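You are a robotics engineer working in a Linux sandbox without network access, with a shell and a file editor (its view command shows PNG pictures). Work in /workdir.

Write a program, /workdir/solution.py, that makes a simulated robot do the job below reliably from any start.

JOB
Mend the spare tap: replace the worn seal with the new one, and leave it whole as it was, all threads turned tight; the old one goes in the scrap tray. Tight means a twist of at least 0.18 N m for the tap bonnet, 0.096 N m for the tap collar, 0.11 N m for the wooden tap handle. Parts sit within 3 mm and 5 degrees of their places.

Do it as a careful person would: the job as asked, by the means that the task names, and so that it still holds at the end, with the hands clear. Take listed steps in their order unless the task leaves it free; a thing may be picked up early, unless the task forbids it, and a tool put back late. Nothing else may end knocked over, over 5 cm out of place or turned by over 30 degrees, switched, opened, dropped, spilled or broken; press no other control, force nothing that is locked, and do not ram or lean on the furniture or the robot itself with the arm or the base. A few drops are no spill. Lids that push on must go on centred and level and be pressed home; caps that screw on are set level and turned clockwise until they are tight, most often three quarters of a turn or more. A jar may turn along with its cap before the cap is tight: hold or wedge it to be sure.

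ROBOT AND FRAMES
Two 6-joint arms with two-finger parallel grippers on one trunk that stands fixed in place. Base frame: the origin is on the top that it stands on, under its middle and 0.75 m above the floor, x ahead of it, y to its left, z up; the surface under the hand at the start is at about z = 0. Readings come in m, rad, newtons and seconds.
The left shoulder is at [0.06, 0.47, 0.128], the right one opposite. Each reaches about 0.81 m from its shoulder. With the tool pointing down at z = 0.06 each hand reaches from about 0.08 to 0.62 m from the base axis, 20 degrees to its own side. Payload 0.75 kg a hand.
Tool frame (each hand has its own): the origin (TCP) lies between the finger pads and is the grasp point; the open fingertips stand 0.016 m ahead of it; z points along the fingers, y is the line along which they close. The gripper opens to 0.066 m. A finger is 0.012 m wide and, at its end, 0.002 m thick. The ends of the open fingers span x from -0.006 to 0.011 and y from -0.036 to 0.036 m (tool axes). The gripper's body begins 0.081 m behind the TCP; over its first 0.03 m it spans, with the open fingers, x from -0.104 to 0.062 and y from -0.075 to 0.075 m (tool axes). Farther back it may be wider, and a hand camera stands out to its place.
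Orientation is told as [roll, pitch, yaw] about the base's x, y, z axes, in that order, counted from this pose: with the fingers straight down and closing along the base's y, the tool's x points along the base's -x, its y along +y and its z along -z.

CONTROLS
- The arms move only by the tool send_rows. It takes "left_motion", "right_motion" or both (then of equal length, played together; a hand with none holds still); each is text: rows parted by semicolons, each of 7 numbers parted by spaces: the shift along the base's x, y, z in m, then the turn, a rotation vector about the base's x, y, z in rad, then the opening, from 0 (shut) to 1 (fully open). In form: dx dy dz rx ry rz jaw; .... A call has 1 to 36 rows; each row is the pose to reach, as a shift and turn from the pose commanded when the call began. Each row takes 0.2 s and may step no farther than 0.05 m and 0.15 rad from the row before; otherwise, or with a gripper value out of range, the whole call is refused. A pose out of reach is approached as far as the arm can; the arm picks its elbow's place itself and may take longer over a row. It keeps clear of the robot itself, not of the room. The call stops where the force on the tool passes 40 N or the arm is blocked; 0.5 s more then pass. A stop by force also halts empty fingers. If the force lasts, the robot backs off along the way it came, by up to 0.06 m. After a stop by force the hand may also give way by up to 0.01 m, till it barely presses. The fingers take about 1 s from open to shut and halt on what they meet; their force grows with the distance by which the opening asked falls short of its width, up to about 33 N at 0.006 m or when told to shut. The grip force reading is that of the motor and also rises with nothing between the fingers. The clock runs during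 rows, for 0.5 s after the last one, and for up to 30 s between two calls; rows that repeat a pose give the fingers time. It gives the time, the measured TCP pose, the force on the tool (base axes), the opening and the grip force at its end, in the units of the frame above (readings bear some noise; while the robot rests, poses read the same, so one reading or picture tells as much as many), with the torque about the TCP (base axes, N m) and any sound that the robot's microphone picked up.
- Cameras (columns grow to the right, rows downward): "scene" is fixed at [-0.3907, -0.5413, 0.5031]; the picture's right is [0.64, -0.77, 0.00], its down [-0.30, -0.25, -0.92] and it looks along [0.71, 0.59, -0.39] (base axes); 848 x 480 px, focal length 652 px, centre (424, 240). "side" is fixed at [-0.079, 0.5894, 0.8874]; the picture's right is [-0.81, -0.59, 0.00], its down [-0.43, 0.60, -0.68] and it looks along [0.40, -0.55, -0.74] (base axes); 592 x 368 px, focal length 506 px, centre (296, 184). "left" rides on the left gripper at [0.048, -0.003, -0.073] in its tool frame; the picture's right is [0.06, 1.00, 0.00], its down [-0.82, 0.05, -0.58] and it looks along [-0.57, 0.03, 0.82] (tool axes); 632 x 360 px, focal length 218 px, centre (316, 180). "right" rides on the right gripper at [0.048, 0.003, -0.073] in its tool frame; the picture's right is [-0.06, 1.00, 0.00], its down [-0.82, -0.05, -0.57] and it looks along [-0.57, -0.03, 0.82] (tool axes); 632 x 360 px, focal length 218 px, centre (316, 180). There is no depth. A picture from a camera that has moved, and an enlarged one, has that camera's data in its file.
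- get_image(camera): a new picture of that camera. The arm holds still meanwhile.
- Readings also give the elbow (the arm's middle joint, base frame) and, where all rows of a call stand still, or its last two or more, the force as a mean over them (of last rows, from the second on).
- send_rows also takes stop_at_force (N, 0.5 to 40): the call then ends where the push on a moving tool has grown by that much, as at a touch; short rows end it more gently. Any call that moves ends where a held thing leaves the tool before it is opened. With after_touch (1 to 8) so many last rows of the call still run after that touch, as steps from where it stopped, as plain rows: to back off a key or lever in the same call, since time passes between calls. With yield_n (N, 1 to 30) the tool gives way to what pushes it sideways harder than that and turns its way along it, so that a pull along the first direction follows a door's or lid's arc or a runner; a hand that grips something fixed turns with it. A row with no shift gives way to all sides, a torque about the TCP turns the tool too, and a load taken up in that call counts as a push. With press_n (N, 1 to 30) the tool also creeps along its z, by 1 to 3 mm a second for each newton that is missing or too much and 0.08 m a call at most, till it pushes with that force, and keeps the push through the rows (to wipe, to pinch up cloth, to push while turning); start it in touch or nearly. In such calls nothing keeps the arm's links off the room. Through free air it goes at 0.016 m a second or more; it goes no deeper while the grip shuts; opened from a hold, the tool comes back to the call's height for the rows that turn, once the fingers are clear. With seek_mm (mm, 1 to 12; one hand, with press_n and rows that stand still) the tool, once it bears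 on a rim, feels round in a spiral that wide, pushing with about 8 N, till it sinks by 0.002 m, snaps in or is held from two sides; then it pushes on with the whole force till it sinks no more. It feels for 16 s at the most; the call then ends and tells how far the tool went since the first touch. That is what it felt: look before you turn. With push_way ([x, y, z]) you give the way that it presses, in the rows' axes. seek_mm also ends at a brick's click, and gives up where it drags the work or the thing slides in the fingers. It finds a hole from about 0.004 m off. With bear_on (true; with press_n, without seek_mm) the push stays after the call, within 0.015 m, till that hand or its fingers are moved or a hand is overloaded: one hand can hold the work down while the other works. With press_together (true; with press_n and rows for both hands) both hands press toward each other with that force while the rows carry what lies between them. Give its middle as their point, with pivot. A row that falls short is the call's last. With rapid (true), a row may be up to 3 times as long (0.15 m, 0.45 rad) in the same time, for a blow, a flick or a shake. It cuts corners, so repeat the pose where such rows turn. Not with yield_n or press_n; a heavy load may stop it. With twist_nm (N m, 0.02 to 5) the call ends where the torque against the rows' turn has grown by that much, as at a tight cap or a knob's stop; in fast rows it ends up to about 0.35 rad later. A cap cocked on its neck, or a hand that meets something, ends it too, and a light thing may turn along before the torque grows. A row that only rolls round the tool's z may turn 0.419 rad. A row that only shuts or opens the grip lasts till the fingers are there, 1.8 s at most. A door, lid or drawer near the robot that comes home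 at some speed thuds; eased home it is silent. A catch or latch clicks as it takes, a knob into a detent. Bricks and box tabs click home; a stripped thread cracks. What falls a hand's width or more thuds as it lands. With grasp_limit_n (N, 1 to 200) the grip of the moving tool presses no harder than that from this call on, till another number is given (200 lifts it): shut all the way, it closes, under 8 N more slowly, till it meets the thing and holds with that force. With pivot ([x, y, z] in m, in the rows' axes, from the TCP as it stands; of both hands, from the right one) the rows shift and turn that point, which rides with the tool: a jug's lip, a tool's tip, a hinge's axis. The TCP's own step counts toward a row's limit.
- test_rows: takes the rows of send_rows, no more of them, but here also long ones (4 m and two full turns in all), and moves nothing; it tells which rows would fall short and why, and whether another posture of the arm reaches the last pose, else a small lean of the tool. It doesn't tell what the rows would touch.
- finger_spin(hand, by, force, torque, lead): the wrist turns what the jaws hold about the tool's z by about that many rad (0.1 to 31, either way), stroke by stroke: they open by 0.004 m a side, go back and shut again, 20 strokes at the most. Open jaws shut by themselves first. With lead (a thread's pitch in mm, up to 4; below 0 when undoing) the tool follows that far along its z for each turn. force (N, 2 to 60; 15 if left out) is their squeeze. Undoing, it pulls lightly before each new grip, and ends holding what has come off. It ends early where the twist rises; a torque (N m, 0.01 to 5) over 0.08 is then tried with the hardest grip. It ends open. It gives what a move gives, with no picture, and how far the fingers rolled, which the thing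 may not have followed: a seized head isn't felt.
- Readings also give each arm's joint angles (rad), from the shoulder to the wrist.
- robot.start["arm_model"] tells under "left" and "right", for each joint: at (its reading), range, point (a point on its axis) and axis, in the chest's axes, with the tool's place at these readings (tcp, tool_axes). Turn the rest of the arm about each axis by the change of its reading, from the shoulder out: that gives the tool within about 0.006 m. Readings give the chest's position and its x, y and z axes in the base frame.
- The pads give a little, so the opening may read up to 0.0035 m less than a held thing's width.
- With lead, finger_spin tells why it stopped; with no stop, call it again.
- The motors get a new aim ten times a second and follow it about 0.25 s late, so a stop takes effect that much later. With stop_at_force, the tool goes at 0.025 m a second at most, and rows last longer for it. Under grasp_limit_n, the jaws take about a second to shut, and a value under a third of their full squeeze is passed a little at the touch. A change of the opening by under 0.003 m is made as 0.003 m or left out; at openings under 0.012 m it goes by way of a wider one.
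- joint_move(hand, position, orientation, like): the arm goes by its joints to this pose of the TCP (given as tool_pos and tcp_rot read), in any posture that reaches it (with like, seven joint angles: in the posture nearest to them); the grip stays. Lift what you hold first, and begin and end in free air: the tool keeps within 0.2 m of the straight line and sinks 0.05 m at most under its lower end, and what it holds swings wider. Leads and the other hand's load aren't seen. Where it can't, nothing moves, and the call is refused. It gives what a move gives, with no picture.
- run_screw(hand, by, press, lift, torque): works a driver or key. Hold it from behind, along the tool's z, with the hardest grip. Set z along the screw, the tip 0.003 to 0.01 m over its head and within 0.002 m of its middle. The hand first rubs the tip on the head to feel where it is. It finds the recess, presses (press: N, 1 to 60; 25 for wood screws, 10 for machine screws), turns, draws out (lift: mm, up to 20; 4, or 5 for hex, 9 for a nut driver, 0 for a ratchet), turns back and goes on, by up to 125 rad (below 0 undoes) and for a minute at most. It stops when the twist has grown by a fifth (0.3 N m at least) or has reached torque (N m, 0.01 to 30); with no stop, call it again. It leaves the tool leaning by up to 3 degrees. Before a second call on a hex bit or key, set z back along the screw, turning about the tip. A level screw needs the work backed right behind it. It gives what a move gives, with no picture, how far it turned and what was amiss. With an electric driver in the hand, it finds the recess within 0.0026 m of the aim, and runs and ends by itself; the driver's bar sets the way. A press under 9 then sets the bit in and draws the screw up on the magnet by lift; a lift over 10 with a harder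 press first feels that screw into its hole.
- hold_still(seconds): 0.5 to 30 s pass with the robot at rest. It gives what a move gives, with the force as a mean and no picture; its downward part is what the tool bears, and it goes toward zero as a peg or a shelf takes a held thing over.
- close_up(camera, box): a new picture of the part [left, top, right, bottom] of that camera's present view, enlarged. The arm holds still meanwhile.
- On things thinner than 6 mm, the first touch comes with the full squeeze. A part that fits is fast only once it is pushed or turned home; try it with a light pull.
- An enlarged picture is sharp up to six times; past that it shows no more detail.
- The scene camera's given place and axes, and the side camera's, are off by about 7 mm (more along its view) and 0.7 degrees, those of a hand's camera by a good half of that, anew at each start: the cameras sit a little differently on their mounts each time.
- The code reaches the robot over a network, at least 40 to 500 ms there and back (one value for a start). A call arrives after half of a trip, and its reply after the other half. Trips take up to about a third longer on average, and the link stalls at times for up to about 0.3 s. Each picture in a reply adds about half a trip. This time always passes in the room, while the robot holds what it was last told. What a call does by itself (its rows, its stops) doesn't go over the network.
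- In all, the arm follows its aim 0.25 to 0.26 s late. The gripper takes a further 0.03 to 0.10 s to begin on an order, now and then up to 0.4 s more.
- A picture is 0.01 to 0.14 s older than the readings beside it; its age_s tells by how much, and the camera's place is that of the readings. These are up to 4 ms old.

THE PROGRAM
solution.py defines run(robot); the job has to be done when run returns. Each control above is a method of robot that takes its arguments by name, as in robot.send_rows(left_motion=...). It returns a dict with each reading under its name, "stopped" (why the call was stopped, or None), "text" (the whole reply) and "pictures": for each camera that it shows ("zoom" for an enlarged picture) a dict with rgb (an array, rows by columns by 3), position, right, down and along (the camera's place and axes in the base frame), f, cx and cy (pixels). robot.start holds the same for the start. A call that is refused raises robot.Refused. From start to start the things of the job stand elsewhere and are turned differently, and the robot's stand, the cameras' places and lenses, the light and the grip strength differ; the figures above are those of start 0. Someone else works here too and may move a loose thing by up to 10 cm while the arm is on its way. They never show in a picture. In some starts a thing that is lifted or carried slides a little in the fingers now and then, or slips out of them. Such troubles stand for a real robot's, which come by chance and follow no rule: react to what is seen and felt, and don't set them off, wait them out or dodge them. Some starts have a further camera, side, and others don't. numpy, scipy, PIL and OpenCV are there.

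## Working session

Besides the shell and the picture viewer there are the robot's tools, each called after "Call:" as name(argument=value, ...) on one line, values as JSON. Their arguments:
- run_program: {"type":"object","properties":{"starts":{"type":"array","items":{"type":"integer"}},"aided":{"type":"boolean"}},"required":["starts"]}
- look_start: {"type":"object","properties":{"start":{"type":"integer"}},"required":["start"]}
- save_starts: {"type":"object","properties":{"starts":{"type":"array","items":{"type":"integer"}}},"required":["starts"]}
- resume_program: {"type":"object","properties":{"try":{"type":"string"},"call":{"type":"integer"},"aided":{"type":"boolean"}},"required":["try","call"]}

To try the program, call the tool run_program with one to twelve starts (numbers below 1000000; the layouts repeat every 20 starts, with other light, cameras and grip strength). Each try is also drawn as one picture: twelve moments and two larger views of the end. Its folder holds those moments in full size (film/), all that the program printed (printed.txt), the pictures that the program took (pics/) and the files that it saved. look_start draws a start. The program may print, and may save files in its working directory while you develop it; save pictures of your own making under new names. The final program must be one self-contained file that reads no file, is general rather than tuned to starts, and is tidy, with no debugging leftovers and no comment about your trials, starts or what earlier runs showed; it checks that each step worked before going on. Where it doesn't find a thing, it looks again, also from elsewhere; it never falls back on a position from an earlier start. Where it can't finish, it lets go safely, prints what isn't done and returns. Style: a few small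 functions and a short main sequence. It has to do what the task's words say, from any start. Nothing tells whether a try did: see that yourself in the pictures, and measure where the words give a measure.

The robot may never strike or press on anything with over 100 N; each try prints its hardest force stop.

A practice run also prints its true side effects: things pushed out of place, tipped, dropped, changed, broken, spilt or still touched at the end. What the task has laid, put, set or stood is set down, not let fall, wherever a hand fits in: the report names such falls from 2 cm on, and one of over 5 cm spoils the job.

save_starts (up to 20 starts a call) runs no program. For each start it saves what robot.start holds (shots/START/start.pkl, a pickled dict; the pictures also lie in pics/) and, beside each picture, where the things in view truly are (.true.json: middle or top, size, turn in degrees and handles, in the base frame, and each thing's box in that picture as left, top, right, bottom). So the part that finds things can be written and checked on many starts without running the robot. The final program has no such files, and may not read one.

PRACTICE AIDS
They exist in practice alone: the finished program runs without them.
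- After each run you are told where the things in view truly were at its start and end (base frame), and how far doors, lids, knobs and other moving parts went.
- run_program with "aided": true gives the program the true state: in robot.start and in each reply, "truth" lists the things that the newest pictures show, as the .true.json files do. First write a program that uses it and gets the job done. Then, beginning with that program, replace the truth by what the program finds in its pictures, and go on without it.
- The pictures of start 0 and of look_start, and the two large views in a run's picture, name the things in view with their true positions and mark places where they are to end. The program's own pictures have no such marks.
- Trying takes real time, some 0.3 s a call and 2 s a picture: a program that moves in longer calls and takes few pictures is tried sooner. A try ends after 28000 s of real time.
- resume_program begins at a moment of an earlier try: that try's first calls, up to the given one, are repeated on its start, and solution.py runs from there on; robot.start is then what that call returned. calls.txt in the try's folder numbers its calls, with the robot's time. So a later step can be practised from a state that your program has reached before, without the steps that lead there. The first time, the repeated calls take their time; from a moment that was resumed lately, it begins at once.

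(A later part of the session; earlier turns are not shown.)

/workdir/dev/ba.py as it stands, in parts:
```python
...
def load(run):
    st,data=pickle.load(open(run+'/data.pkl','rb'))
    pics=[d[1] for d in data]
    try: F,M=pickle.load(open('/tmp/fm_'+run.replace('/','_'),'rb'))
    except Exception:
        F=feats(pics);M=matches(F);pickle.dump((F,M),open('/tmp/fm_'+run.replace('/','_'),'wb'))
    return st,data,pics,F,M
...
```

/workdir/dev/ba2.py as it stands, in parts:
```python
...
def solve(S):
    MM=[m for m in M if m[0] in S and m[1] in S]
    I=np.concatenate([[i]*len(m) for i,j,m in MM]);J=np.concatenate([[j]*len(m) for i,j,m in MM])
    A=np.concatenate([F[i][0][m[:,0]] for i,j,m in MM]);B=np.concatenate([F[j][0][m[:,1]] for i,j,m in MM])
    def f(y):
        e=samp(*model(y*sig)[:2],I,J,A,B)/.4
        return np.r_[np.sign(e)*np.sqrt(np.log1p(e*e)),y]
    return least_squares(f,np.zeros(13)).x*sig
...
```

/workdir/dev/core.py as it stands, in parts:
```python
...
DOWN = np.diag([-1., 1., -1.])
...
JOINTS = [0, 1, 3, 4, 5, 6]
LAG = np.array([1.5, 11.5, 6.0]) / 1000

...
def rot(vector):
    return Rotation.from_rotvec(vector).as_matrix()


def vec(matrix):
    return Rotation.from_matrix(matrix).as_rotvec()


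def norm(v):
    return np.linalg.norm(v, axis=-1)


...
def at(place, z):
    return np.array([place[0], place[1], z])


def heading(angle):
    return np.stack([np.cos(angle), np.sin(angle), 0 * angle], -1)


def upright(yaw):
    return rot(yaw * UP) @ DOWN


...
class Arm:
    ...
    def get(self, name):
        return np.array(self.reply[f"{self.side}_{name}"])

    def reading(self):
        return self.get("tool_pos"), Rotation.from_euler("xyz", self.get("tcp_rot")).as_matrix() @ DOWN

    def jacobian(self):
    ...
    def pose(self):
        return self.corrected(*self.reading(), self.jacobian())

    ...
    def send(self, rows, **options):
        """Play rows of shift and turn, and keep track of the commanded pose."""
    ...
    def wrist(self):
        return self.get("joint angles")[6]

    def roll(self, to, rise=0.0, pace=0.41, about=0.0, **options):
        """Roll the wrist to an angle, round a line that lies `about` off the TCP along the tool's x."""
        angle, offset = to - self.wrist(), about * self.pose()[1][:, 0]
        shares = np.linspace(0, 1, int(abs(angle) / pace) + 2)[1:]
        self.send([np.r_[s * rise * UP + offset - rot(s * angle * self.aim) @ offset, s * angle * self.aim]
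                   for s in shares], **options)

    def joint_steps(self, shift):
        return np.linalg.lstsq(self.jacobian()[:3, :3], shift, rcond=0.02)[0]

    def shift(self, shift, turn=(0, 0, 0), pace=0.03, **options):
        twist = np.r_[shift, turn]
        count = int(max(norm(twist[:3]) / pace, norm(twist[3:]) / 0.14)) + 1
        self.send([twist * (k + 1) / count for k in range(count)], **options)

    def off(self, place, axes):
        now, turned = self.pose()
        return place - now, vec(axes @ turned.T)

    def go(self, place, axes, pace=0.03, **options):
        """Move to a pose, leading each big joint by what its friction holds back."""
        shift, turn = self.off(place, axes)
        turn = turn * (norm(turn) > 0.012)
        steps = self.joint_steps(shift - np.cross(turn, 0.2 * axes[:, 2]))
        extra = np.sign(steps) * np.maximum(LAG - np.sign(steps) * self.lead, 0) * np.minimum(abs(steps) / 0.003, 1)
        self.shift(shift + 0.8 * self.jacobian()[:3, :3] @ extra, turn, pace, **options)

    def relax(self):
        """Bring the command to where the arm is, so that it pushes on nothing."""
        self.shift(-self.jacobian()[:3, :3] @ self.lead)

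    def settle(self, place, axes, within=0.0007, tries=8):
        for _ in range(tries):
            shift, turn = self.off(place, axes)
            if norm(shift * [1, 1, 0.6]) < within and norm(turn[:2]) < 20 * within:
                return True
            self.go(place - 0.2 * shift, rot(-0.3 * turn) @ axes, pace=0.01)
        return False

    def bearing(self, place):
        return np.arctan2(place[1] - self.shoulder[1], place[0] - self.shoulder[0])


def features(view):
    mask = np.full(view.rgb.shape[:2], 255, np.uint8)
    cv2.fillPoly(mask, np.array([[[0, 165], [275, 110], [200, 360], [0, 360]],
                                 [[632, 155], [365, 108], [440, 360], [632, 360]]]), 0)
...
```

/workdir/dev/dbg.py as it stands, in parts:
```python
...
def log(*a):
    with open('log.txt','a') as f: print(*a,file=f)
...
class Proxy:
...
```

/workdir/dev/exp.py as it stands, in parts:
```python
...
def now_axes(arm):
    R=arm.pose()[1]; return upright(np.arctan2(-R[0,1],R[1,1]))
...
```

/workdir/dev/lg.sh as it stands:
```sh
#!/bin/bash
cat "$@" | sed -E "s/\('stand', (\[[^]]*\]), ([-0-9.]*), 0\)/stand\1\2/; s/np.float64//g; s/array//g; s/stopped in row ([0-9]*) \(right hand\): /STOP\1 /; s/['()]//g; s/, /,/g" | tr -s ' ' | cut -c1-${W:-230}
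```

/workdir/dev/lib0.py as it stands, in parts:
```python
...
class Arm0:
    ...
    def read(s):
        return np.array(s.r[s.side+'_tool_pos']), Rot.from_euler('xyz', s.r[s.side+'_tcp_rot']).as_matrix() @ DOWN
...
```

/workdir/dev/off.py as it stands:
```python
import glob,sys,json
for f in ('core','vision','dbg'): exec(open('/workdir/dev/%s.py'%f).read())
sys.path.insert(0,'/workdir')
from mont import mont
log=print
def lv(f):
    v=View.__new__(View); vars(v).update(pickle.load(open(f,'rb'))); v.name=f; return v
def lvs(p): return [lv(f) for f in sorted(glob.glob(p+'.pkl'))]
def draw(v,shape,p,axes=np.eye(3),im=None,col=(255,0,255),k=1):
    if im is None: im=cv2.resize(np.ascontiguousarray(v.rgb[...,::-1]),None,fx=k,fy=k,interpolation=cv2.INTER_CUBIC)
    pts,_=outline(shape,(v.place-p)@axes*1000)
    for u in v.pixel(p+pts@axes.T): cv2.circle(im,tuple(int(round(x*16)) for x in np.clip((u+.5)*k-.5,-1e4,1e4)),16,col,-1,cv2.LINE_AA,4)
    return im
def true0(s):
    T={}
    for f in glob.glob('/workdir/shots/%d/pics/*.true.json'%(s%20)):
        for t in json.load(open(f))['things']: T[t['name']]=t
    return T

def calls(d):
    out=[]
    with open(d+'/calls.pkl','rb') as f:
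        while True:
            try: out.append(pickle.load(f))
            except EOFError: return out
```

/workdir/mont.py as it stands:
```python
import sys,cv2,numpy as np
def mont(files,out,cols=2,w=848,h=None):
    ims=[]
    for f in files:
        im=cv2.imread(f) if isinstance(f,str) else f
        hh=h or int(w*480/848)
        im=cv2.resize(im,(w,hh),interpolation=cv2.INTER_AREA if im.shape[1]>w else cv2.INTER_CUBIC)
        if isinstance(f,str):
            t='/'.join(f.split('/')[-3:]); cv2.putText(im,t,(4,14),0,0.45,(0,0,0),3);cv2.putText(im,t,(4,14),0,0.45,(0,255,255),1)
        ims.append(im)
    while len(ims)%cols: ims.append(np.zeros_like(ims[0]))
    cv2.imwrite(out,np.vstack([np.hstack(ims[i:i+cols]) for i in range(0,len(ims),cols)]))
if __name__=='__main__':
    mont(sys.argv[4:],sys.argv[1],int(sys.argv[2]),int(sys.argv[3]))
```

View /tmp/m.jpg

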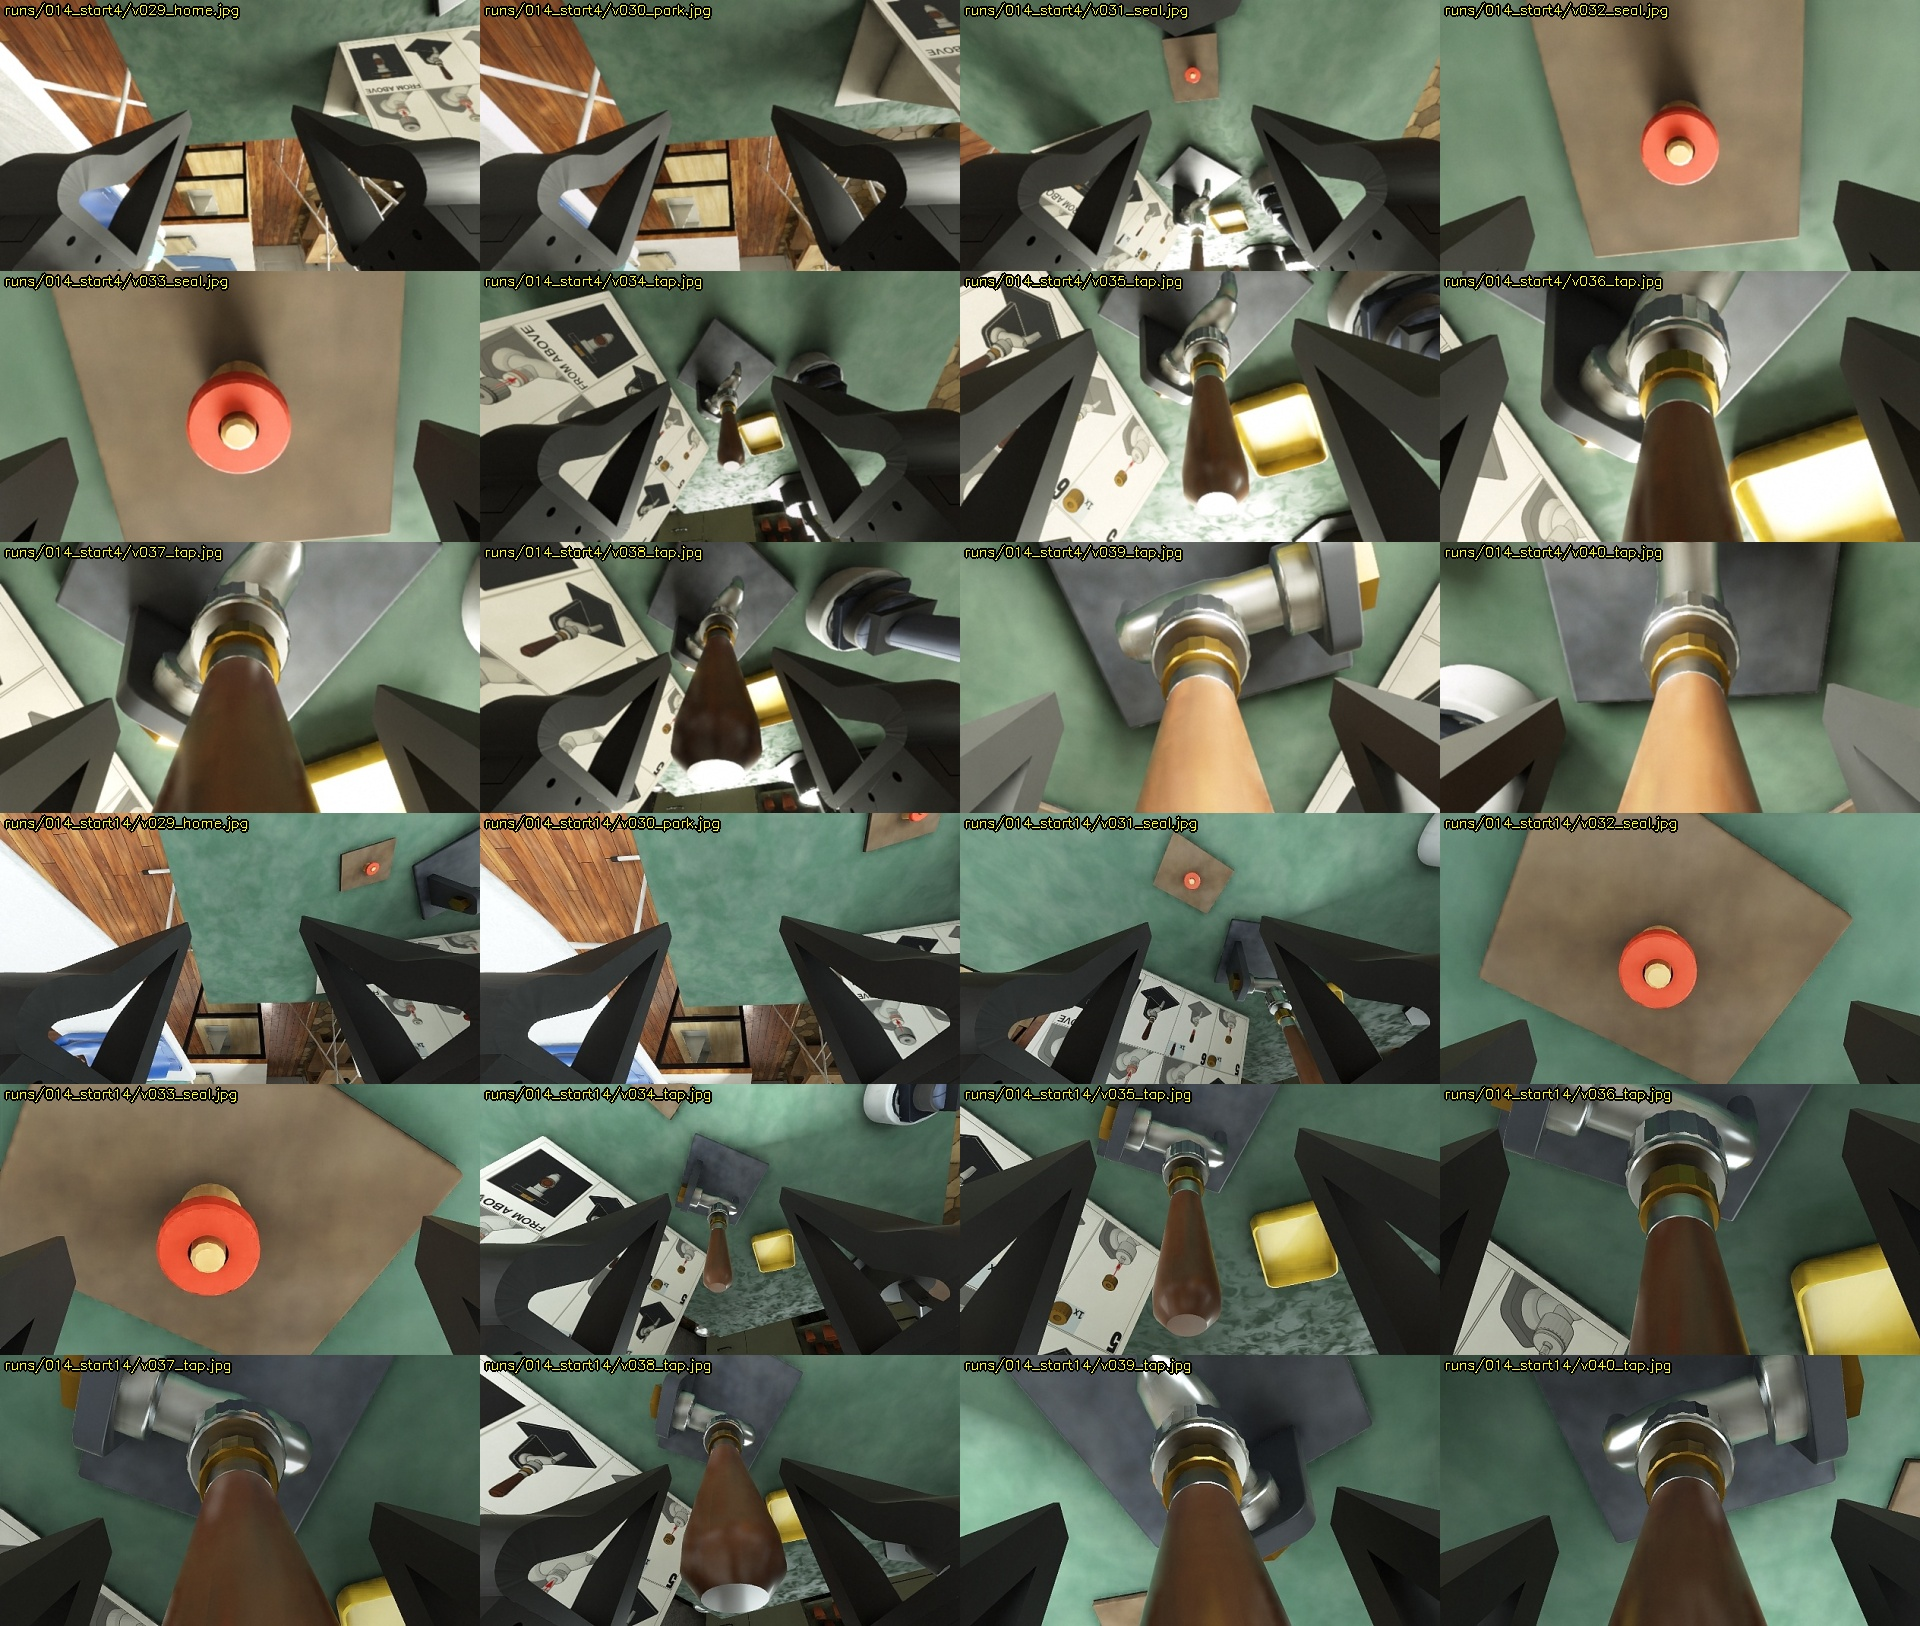

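```bash
cd /workdir; cat > /tmp/a.py <<'E'
exec(open('/workdir/dev/off.py').read())
def series(d,s):
    C=calls(d)
    st=pickle.load(open('shots/%d/start.pkl'%(s%20),'rb'))
    class Rb: start=st
    arm=Arm(Rb,'right');cp=arm.reading()[0];out=[];q0=arm.get('joint angles');cR=DOWN
    for n,k,kw,r in C:
        if 'right_motion' not in kw: continue
        rows=[np.array(x.split(),float) for x in kw['right_motion'].split(';')]
        cp=cp+rows[-1][:3];cR=rot(rows[-1][3:6])@cR;arm.reply=r;p,R=arm.reading();J=arm.jacobian();q=arm.get('joint angles')
        out.append((n,len(rows),np.linalg.solve(J[:3,:3],cp-p)*1000,(q-q0)[JOINTS]*1000,np.linalg.solve(J,rows[-1][:6])*1000,p*1000,np.linalg.solve(J,np.r_[cp-p,vec(cR@R.T)])*1000,J));q0=q
    return out
if __name__=='__main__':
  np.set_printoptions(precision=0)
  for s in (14,7):
    S=series('runs/014_start%d'%s,s)
    print(S[-1][-1][:3].round(2).tolist())
    for n,N,lead,dq,dc,p,full,J in S[25:62]: print(n,N,'cmd',dc[:5],'moved',dq[:5],'lead',lead,'full',full[:5],'z %.1f'%p[2])
E
python3 /tmp/a.py | tr -s ' ' | sed 's/\.//g; s/\[ /[/g'
```

```text
[[-045, 003, -007, -017, -01, -00], [027, 005, -012, 01, -017, -00], [00, -052, -028, 00, 001, 00]]
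78 2 cmd [-13 104 -39 -1 -64] moved [-14 96 -20 0 -75] lead [0 10 -32] full [2 9 -31 -5 -2] z 1934
80 2 cmd [6 295 -506 1 211] moved [0 227 -356 0 124] lead [5 6 -33] full [6 16 -49 -4 14] z 1825
83 1 cmd [4 -19 19 0 -0] moved [7 2 -7 0 8] lead [3 -9 -19] full [5 -4 -28 -5 7] z 1826
84 1 cmd [-2 -7 16 -0 -8] moved [0 0 0 0 0] lead [1 -10 -14] full [3 -11 -13 -5 -1] z 1827
85 1 cmd [-1 -7 16 -0 -9] moved [0 0 21 0 -10] lead [-0 -18 -14] full [2 -18 -14 -5 -0] z 1777
86 1 cmd [-1 2 -13 -0 11] moved [0 0 -10 0 10] lead [-1 -17 -18] full [1 -16 -18 -5 0] z 1801
87 1 cmd [-1 6 -16 -0 10] moved [0 0 -11 0 6] lead [-2 -13 -19] full [-0 -10 -24 -5 4] z 1829
88 1 cmd [-1 -6 42 -0 -35] moved [0 -2 42 0 -34] lead [-3 -17 -16] full [-0 -18 -15 -6 -1] z 1725
89 1 cmd [-1 5 -33 0 28] moved [0 2 -23 0 23] lead [-3 -16 -24] full [-1 -14 -27 -6 2] z 1779
90 1 cmd [-1 11 -34 0 22] moved [-2 2 -40 0 26] lead [-3 -3 -24] full [-1 -0 -29 -5 4] z 1884
91 2 cmd [-6 -25 76 -1 -51] moved [-9 -7 72 0 -50] lead [-1 -23 -13] full [1 -28 -4 -6 -7] z 1719
92 1 cmd [1 5 -41 0 36] moved [0 0 -25 0 29] lead [0 -24 -21] full [2 -24 -21 -5 -0] z 1784
93 1 cmd [1 -24 38 0 -29] moved [0 -21 25 2 -28] lead [2 -24 -11] full [4 -24 -11 -7 -0] z 1825
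94 1 cmd [1 4 -11 0 7] moved [0 0 0 0 4] lead [3 -23 -17] full [5 -21 -21 -7 3] z 1826
95 1 cmd [1 10 -18 0 9] moved [0 0 -16 0 7] lead [3 -14 -20] full [5 -9 -29 -6 7] z 1866
96 2 cmd [1 -14 60 -0 -46] moved [0 -4 51 0 -42] lead [4 -24 -11] full [6 -27 -5 -7 -5] z 1735
97 1 cmd [1 4 -33 0 30] moved [0 0 -18 0 23] lead [4 -24 -19] full [6 -23 -22 -5 3] z 1789
98 1 cmd [0 10 -30 0 20] moved [2 2 -31 0 22] lead [4 -14 -21] full [6 -12 -25 -6 4] z 1872
99 1 cmd [1 -2 30 -0 -28] moved [2 -2 19 0 -24] lead [2 -12 -14] full [4 -12 -15 -5 1] z 1824
100 1 cmd [-2 -0 -23 -0 23] moved [0 2 -14 0 17] lead [1 -17 -18] full [3 -15 -20 -7 2] z 1859
101 1 cmd [-1 -3 31 -0 -28] moved [0 -2 11 0 -17] lead [-1 -12 -9] full [1 -18 1 -6 -8] z 1832
102 1 cmd [-1 -5 -12 0 16] moved [0 0 3 0 5] lead [-2 -24 -9] full [1 -21 -15 -6 5] z 1831
103 1 cmd [-1 -0 -4 -0 4] moved [0 0 0 0 5] lead [-3 -24 -14] full [-0 -21 -19 -6 4] z 1828
104 1 cmd [-1 12 -29 -0 17] moved [-2 0 -21 0 16] lead [-1 -12 -22] full [1 -8 -30 -6 7] z 1886
105 1 cmd [2 -2 31 0 -29] moved [0 -1 12 0 -21] lead [1 -9 -11] full [3 -13 -3 -6 -7] z 1856
106 1 cmd [1 -7 1 0 7] moved [0 0 11 0 -2] lead [2 -20 -12] full [5 -18 -16 -6 3] z 1828
107 1 cmd [9 -3 -5 0 7] moved [10 -2 3 0 2] lead [1 -24 -14] full [3 -17 -26 -5 10] z 1833
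108 1 cmd [-1 1 12 -0 -14] moved [0 0 0 0 -2] lead [0 -14 -17] full [2 -15 -15 -5 -2] z 1831
109 7 cmd [-34 15 -28 98 25] moved [2 -2 9 -12 -1] lead [2 -15 -21] full [-0 -17 -17 6 -3] z 1817
111 1 cmd [-1 12 -7 -0 -5] moved [0 0 -9 0 0] lead [1 -0 -27] full [-1 -4 -21 6 -5] z 1833
112 1 cmd [-1 2 -1 -0 -1] moved [0 0 0 0 -2] lead [-0 2 -27] full [-2 -1 -22 4 -4] z 1835
113 1 cmd [-1 -0 4 -0 -4] moved [0 0 0 0 -4] lead [-1 3 -25] full [-3 -1 -17 5 -7] z 1837
114 1 cmd [-4 12 -19 7 16] moved [-2 2 -7 1 4] lead [-0 4 -23] full [-5 8 -28 12 5] z 1843
115 1 cmd [-3 11 -16 7 14] moved [-3 9 -8 11 10] lead [-1 4 -24] full [-4 12 -38 8 12] z 1830
116 1 cmd [-4 -23 14 -0 8] moved [-5 -2 0 1 9] lead [-0 -18 -10] full [-2 -9 -25 5 13] z 1832
117 1 cmd [0 -8 11 -0 -3] moved [0 0 1 0 0] lead [0 -23 -5] full [-2 -17 -14 6 8] z 1831
118 1 cmd [0 -6 11 0 -5] moved [0 0 7 0 5] lead [1 -21 -13] full [-2 -22 -12 6 -1] z 1816
[[-047, 001, -003, -02, -003, -00], [009, 006, -019, 003, -02, 00], [00, -047, -03, -001, 00, -00]]
78 2 cmd [1 76 25 0 -120] moved [0 72 19 0 -122] lead [-4 -45 -32] full [-4 1 -99 1 84] z 1986
80 2 cmd [-0 169 -232 -0 63] moved [2 158 -183 0 33] lead [-4 -49 -39] full [-5 7 -128 1 102] z 1817
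83 2 cmd [-6 -22 8 -0 13] moved [-7 2 -7 -2 16] lead [-4 -72 -28] full [-5 -18 -114 3 98] z 1823
84 1 cmd [-1 -4 2 -0 3] moved [0 0 2 0 0] lead [-4 -78 -24] full [-6 -21 -114 3 103] z 1824
85 1 cmd [-0 -4 1 -0 3] moved [0 -3 1 0 0] lead [-4 -80 -23] full [-5 -22 -116 3 106] z 1829
86 1 cmd [0 -2 -1 0 3] moved [0 0 0 0 3] lead [-3 -80 -26] full [-5 -22 -117 3 103] z 1835
87 1 cmd [3 12 -35 0 23] moved [0 -2 -22 0 21] lead [-0 -67 -39] full [-1 -7 -133 2 107] z 1904
88 2 cmd [2 3 35 0 -37] moved [0 0 22 0 -30] lead [1 -61 -30] full [0 -8 -114 3 96] z 1839
89 1 cmd [2 -5 -11 0 16] moved [2 0 0 0 6] lead [1 -72 -32] full [-0 -13 -126 3 107] z 1839
90 1 cmd [0 3 -12 -0 9] moved [0 0 -7 0 8] lead [1 -69 -38] full [-0 -9 -132 3 108] z 1861
91 1 cmd [8 10 8 0 -18] moved [7 0 0 0 -7] lead [1 -53 -38] full [-0 3 -126 2 101] z 1864
92 1 cmd [2 -1 8 0 -7] moved [2 0 4 0 -7] lead [2 -54 -33] full [1 1 -120 2 99] z 1853
93 1 cmd [2 -5 1 0 5] moved [1 0 0 0 0] lead [1 -62 -28] full [0 -4 -120 2 105] z 1852
94 1 cmd [-1 -3 -2 -0 5] moved [0 0 0 0 0] lead [1 -67 -27] full [-0 -8 -122 2 107] z 1851
95 1 cmd [-2 8 -12 -0 4] moved [0 0 -4 0 6] lead [-1 -59 -36] full [-2 -0 -129 2 105] z 1862
96 7 cmd [-25 -3 3 55 -4] moved [0 0 -3 4 1] lead [-2 -56 -37] full [-2 1 -128 0 103] z 1871
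98 1 cmd [-5 2 15 -0 -18] moved [-5 0 3 0 -8] lead [-2 -50 -30] full [-2 2 -113 -1 94] z 1861
99 1 cmd [-1 -5 18 0 -13] moved [0 0 19 0 -16] lead [-2 -57 -29] full [-2 -6 -111 -1 94] z 1803
100 1 cmd [-0 -0 -30 -0 31] moved [0 0 -17 0 23] lead [-2 -62 -35] full [-1 -4 -126 -1 105] z 1857
101 1 cmd [0 4 16 0 -20] moved [0 0 2 0 -9] lead [-1 -52 -30] full [-1 -0 -113 -1 94] z 1850
102 1 cmd [1 -6 21 0 -15] moved [0 0 19 0 -14] lead [-0 -60 -27] full [-0 -9 -108 -1 93] z 1790
103 2 cmd [1 7 -50 -0 42] moved [0 0 -28 0 30] lead [-0 -58 -40] full [1 -0 -131 -2 103] z 1877
104 1 cmd [0 3 17 0 -21] moved [0 0 0 0 -11] lead [0 -48 -32] full [1 4 -115 -1 95] z 1876
105 1 cmd [0 -7 25 0 -19] moved [0 0 26 0 -19] lead [1 -57 -30] full [2 -5 -112 -2 94] z 1797
106 2 cmd [-3 -14 -11 -0 25] moved [-2 0 0 0 16] lead [-3 -77 -33] full [-2 -21 -121 -1 102] z 1796
107 1 cmd [-2 -1 -10 -0 11] moved [0 0 -9 0 10] lead [-3 -77 -35] full [-2 -19 -128 -2 106] z 1823
108 1 cmd [-0 1 -7 -0 6] moved [-1 0 -6 2 7] lead [-3 -75 -36] full [-2 -18 -127 -1 104] z 1848
109 1 cmd [-0 -3 14 0 -11] moved [0 -2 0 0 0] lead [-2 -71 -33] full [-1 -18 -116 -2 95] z 1851
110 1 cmd [1 1 14 0 -15] moved [0 0 12 0 -17] lead [-1 -72 -28] full [0 -20 -109 -2 94] z 1814
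111 1 cmd [1 -3 -4 0 7] moved [0 0 1 0 0] lead [0 -79 -26] full [1 -23 -114 -2 101] z 1814
112 1 cmd [1 -2 -3 0 6] moved [0 -2 0 0 5] lead [1 -82 -28] full [2 -24 -119 -2 105] z 1815
113 1 cmd [1 3 -15 0 12] moved [0 0 -8 0 12] lead [1 -77 -36] full [2 -19 -127 -1 104] z 1846
114 1 cmd [-2 -0 27 -0 -27] moved [0 0 10 0 -16] lead [-0 -71 -28] full [0 -20 -109 -2 93] z 1818
115 13 cmd [74 1 3 -171 -5] moved [0 -3 14 -4 -12] lead [-1 -76 -31] full [-1 -19 -119 0 102] z 1787
117 1 cmd [4 12 -49 -0 37] moved [0 0 -40 0 35] lead [4 -62 -41] full [4 -2 -136 -1 108] z 1912
118 2 cmd [3 -4 41 0 -37] moved [5 -2 19 0 -26] lead [3 -60 -28] full [3 -7 -112 -1 96] z 1852
119 1 cmd [-1 -5 -13 -0 18] moved [0 0 -2 0 10] lead [2 -69 -33] full [3 -11 -124 -1 104] z 1857
```

```bash
cd /workdir; python3 - <<'E'
s=open('dev/core.py').read()
a=s.index('    def joint_steps(self');b=s.index('    def bearing(self')
s=s[:a]+'''    def joint_steps(self, shift):
        return np.linalg.lstsq(self.jacobian()[:3, :3], shift, rcond=0.02)[0]

    def shift(self, shift, turn=(0, 0, 0), pace=0.03, **options):
        twist = np.r_[shift, turn]
        count = int(max(norm(twist[:3]) / pace, norm(twist[3:]) / 0.14)) + 1
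        self.send([twist * (k + 1) / count for k in range(count)], **options)

    def off(self, place, axes):
        now, turned = self.pose()
        return np.r_[place - now, vec(axes @ turned.T)]

    def go(self, place, axes, **options):
        self.shift(*np.split(self.off(place, axes), 2), **options)

    def nudge(self, twist, **options):
        """A small step. The shoulder sticks most, so it rests where a slight lean of the hand does as well."""
        jacobian, weights = self.jacobian(), np.array([1, 1, 1, 0.01, 0.01, 0.01])
        steps = np.linalg.lstsq(jacobian * weights[:, None] * [1, 0, 1, 1, 1, 1], twist * weights, rcond=1e-4)[0]
        if norm((jacobian @ steps - twist)[3:5]) > LEAN:
            steps = np.linalg.lstsq(jacobian, twist, rcond=0.01)[0]
        way, share = np.sign(steps[:3]), np.minimum(abs(steps[:3]) / 0.003, 1)
        extra = way * np.maximum(LAG - way * self.lead, 0) * share - self.lead * (share < 0.01)
        steps = GAIN * steps + EXTRA * np.r_[extra, 0, 0, 0]
        self.shift(*np.split(jacobian @ steps, 2), pace=0.01, **options)

    def relax(self):
        """Bring the command to where the arm is, so that it pushes on nothing."""
        self.shift(*np.split(-self.jacobian()[:, :3] @ self.lead, 2))

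    def settle(self, place, axes, within=0.0007, tries=8):
        for _ in range(tries):
            twist = self.off(place, axes)
            if norm(twist[:3] * [1, 1, 0.6]) < within and norm(twist[3:5]) < 1.3 * LEAN:
                return True
            self.nudge(twist)
        return False

'''+s[b:]
s=s.replace("LAG = np","LEAN = 0.014\nGAIN, EXTRA = 0.8, 0.8\nLAG = np")
open('dev/core.py','w').write(s)
E
cat dev/core.py dev/vision.py dev/dbg.py dev/exp.py > solution.py; cat >> solution.py <<'E'
def run(robot):
    global GAIN,EXTRA,LEAN
    robot=Proxy(robot)
    arm=Arm(robot,'right');rng=np.random.default_rng(int(robot.start['right_tool_pos'][0]*1e4))
    arm.go(at(arm.pose()[0],.33),upright(0)); arm.go(at(arm.shoulder+[.3,-.05,0],.33),upright(0))
    res=[]
    for r,z in((.36,.13),(.44,.18),(.52,.18),(.52,.13),(.3,.04)):
        p=at(arm.shoulder+r*heading(-.15),z);R=upright(-.15)
        arm.go(p,R);arm.settle(p,R)
        for k in range(24):
            GAIN,EXTRA,LEAN=[(.8,.8,.014),(.8,.4,.014),(1,1,.014),(.6,.7,.014)][k%4]
            q=p+rng.uniform(-1,1,3)*[.003,.003,.004];R=now_axes(arm);tr=[]
            for i in range(8):
                e=arm.off(q,R);tr.append(e)
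                if norm(e[:3]*[1,1,.6])<.0007 and norm(e[3:5])<1.3*LEAN: break
                arm.nudge(e)
            res.append((r,z,k%4,tr))
            if k%6==5:
                arm.relax();a=arm.pose();arm.roll(2.5 if arm.wrist()<1 else -2.5);log(r,z,'roll',((arm.pose()[0]-a[0])*1000).round(1),np.degrees(arm.pose()[1][:2,2]-a[1][:2,2]).round(1))
        arm.roll(0)
    pickle.dump(res,open('res.pkl','wb'))
E
cat > dev/res.py <<'E'
import pickle,glob,sys,numpy as np
R=[x for f in glob.glob(sys.argv[1]+'*/res.pkl') for x in pickle.load(open(f,'rb'))]
def st(L):
    n=np.array([len(t)-1 for *_,t in L]);mx=np.array([max([np.linalg.norm(e[:3]) for e in t[2:]]+[0]) for *_,t in L])*1000
    e1=np.array([t[min(1,len(t)-1)][:3] for *_,t in L])*1000;e2=np.array([t[min(2,len(t)-1)][:3] for *_,t in L])*1000
    return 'n %d calls %.1f fail %.2f  worst late %.1f/%.1f  after1 %s after2 %s'%(len(L),n.mean(),(n>=7).mean(),np.percentile(mx,90),mx.max(),np.sqrt((e1**2).mean(0)).round(1),np.sqrt((e2**2).mean(0)).round(1))
for v in sorted({x[2] for x in R}): print('variant',v,st([x for x in R if x[2]==v]))
for v in sorted({x[:2] for x in R}): print(v,st([x for x in R if x[:2]==v]))
E
```

```text
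(no output)
```

Call:
run_program(starts=[14,7], aided=true)

```text
start 14: the program ran to its end; ended at 503 s after 558 calls; force stops 0; side effects: none; picture: runs/015_start14/film.png
truly, at the start (base frame, m): spare tap stand middle [0.325, -0.018, 0.076], turned -145.0 degrees; new seal middle [0.298, -0.221, 0.027], turned -76.0 degrees; tap bonnet middle [0.325, -0.018, 0.117], turned -145.0 degrees; tap collar middle [0.325, -0.018, 0.14], turned -145.0 degrees; wooden tap handle middle [0.325, -0.018, 0.193], turned -145.0 degrees; tap scrap top [0.306, 0.22, 0.004], turned -106.0 degrees; scrap tray middle [0.306, 0.22, 0.013], turned -106.0 degrees; seal board middle [0.298, -0.221, 0.017], turned -76.0 degrees; spare tap leaflet middle [0.593, -0.049, 0.133], turned -82.0 degrees
truly, at the end (base frame, m): spare tap stand middle [0.325, -0.018, 0.076], turned -145.0 degrees; new seal middle [0.298, -0.221, 0.027], turned -76.0 degrees; tap bonnet middle [0.325, -0.018, 0.117], turned -145.0 degrees; tap collar middle [0.325, -0.018, 0.14], turned -145.0 degrees; wooden tap handle middle [0.325, -0.018, 0.193], turned -145.0 degrees; tap scrap top [0.306, 0.22, 0.004], turned -106.0 degrees; scrap tray middle [0.306, 0.22, 0.013], turned -106.0 degrees; seal board middle [0.298, -0.221, 0.017], turned -76.0 degrees; spare tap leaflet middle [0.593, -0.049, 0.133], turned -82.0 degrees

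start 7: the program ran to its end; ended at 665 s after 569 calls; force stops 0; side effects: none; picture: runs/015_start7/film.png
truly, at the start (base frame, m): spare tap stand middle [0.142, -0.001, 0.076], turned -90.0 degrees; new seal middle [0.134, -0.312, 0.027], turned -64.0 degrees; tap bonnet middle [0.142, -0.001, 0.117], turned -90.0 degrees; tap collar middle [0.142, -0.001, 0.14], turned -90.0 degrees; wooden tap handle middle [0.142, -0.001, 0.193], turned -90.0 degrees; tap scrap top [0.209, 0.236, 0.004], turned -99.0 degrees; spare tap leaflet middle [0.439, -0.124, 0.133], turned -101.0 degrees; scrap tray middle [0.209, 0.236, 0.013], turned -99.0 degrees; seal board middle [0.134, -0.312, 0.017], turned -64.0 degrees
truly, at the end (base frame, m): spare tap stand middle [0.142, -0.001, 0.076], turned -90.0 degrees; new seal middle [0.134, -0.312, 0.027], turned -64.0 degrees; tap bonnet middle [0.142, -0.001, 0.117], turned -90.0 degrees; tap collar middle [0.142, -0.001, 0.14], turned -90.0 degrees; wooden tap handle middle [0.142, -0.001, 0.193], turned -90.0 degrees; tap scrap top [0.209, 0.236, 0.004], turned -99.0 degrees; seal board middle [0.134, -0.312, 0.017], turned -64.0 degrees; scrap tray middle [0.209, 0.236, 0.013], turned -99.0 degrees; spare tap leaflet middle [0.439, -0.124, 0.133], turned -101.0 degrees
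```

```bash
cd /workdir; python3 dev/res.py runs/015; cat runs/015*/log.txt | dev/lg.sh | paste - - -
```

```text
variant 0 n 60 calls 3.7 fail 0.18  worst late 2.8/3.8  after1 [1.1 1.1 2. ] after2 [0.7 0.6 1.1]
variant 1 n 60 calls 4.3 fail 0.23  worst late 3.1/4.2  after1 [1.6 1.5 2.7] after2 [0.7 0.7 1.2]
variant 2 n 60 calls 3.7 fail 0.15  worst late 3.6/5.1  after1 [0.9 0.7 1.5] after2 [0.7 0.5 1.3]
variant 3 n 60 calls 4.2 fail 0.20  worst late 2.8/5.4  after1 [1.3 1.5 2.4] after2 [0.8 0.9 1.2]
(0.3, 0.04) n 48 calls 3.5 fail 0.08  worst late 1.8/3.1  after1 [1.1 1.  1.7] after2 [0.8 0.6 0.8]
(0.36, 0.13) n 48 calls 3.4 fail 0.08  worst late 2.0/2.7  after1 [1.2 1.3 1.7] after2 [0.7 0.8 0.8]
(0.44, 0.18) n 48 calls 4.1 fail 0.15  worst late 3.3/4.1  after1 [1.6 1.4 2. ] after2 [0.7 0.6 1.3]
(0.52, 0.13) n 48 calls 4.3 fail 0.25  worst late 3.6/4.6  after1 [1.2 1.2 2.8] after2 [0.7 0.7 1.5]
(0.52, 0.18) n 48 calls 4.7 fail 0.40  worst late 3.9/5.4  after1 [0.9 1.3 2.5] after2 [0.7 0.7 1.5]
0.36 0.13 roll [ 0.5 -0.8 0.3] [ 0.1 -0.1]	0.36 0.13 roll [-0.8 -0.7 1.2] [-0.3 0.2]	0.36 0.13 roll [0.2 0. 0.1] [ 0.2 -0.2]
0.36 0.13 roll [-0.4 -0.1 1.4] [-0.3 0.3]	0.44 0.18 roll [ 0.7 -0.5 0.2] [ 0.2 -0.3]	0.44 0.18 roll [-0.9 -0.2 0.2] [-0.3 0.2]
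0.44 0.18 roll [ 0.4 -0.3 0.1] [ 0.1 -0.2]	0.44 0.18 roll [-1. -0.1 1.8] [-0.3 0.3]	0.52 0.18 roll [ 0.1 -0.3 -1.4] [-0.2 -0.6]
0.52 0.18 roll [-0.4 -0.7 0.5] [0. 0.]	0.52 0.18 roll [ 0.2 -0.7 -4.9] [-0.2 0.1]	0.52 0.18 roll [ 0.9 -0.9 5.8] [0.4 0.3]
0.52 0.13 roll [ 0.6 -0.9 0.8] [ 0.2 -0.5]	0.52 0.13 roll [0.3 0.2 2.4] [0. 0.1]	0.52 0.13 roll [-0.8 -0.3 -2.4] [-0.3 -0.2]
0.52 0.13 roll [-0.8 -0.6 1.9] [-0.2 0.1]	0.3 0.04 roll [-0.2 -0.2 0.2] [-0.2 -0.2]	0.3 0.04 roll [-0.9 -1.1 0. ] [-0.2 -0. ]
0.3 0.04 roll [ 0.4 -0.1 -0.3] [0.3 0.2]	0.3 0.04 roll [ 0.2 -0.4 0. ] [0.1 0.1]	0.36 0.13 roll [0.5 0.3 0.3] [0.2 0.1]
0.36 0.13 roll [0.4 0. 0. ] [0.2 0. ]	0.36 0.13 roll [-0.7 0.1 -0.3] [-0.2 -0.1]	0.36 0.13 roll [ 0.9 -0.2 0.2] [0.2 0. ]
0.44 0.18 roll [ 0. -0.2 0.1] [-0.1 -0. ]	0.44 0.18 roll [-0.2 0.1 0.1] [-0.1 0.1]	0.44 0.18 roll [ 0. -0.1 0.1] [ 0. -0.1]
0.44 0.18 roll [-0.9 -0.3 -0.1] [-0.3 -0.2]	0.52 0.18 roll [0.4 0.1 2.8] [ 0.3 -0. ]	0.52 0.18 roll [ 1.3 -0.2 0.6] [0.5 0.1]
0.52 0.18 roll [-0.5 0.1 0.7] [-0.2 0. ]	0.52 0.18 roll [-0.5 -0.1 -0.1] [-0.2 0. ]	0.52 0.13 roll [-0.2 0.9 0.3] [-0.1 0.1]
0.52 0.13 roll [ 0.1 -0.4 0.4] [-0. -0.1]	0.52 0.13 roll [-0.8 -0.4 0.4] [-0.3 -0.1]	0.52 0.13 roll [-0.2 0.5 1.2] [-0.1 -0. ]
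0.3 0.04 roll [-1.1 0.5 0. ] [-0.4 0.2]	0.3 0.04 roll [0.5 1. 0. ] [ 0.1 -0.1]	0.3 0.04 roll [-0.1 0.2 -0.1] [ 0. -0.2]
0.3 0.04 roll [0.2 0.1 0.1] [0.1 0.2]		
```

```bash
cd /workdir; ls; wc -l dev/*.py
```

```text
dev
mont.py
pics
runs
shots
solution.py
start0
tools_starts.py
  108 dev/ba.py
   33 dev/ba2.py
   44 dev/ba3.py
  265 dev/core.py
   43 dev/dbg.py
   28 dev/exp.py
   23 dev/lib0.py
   25 dev/off.py
    8 dev/res.py
   62 dev/vision.py
  639 total
```

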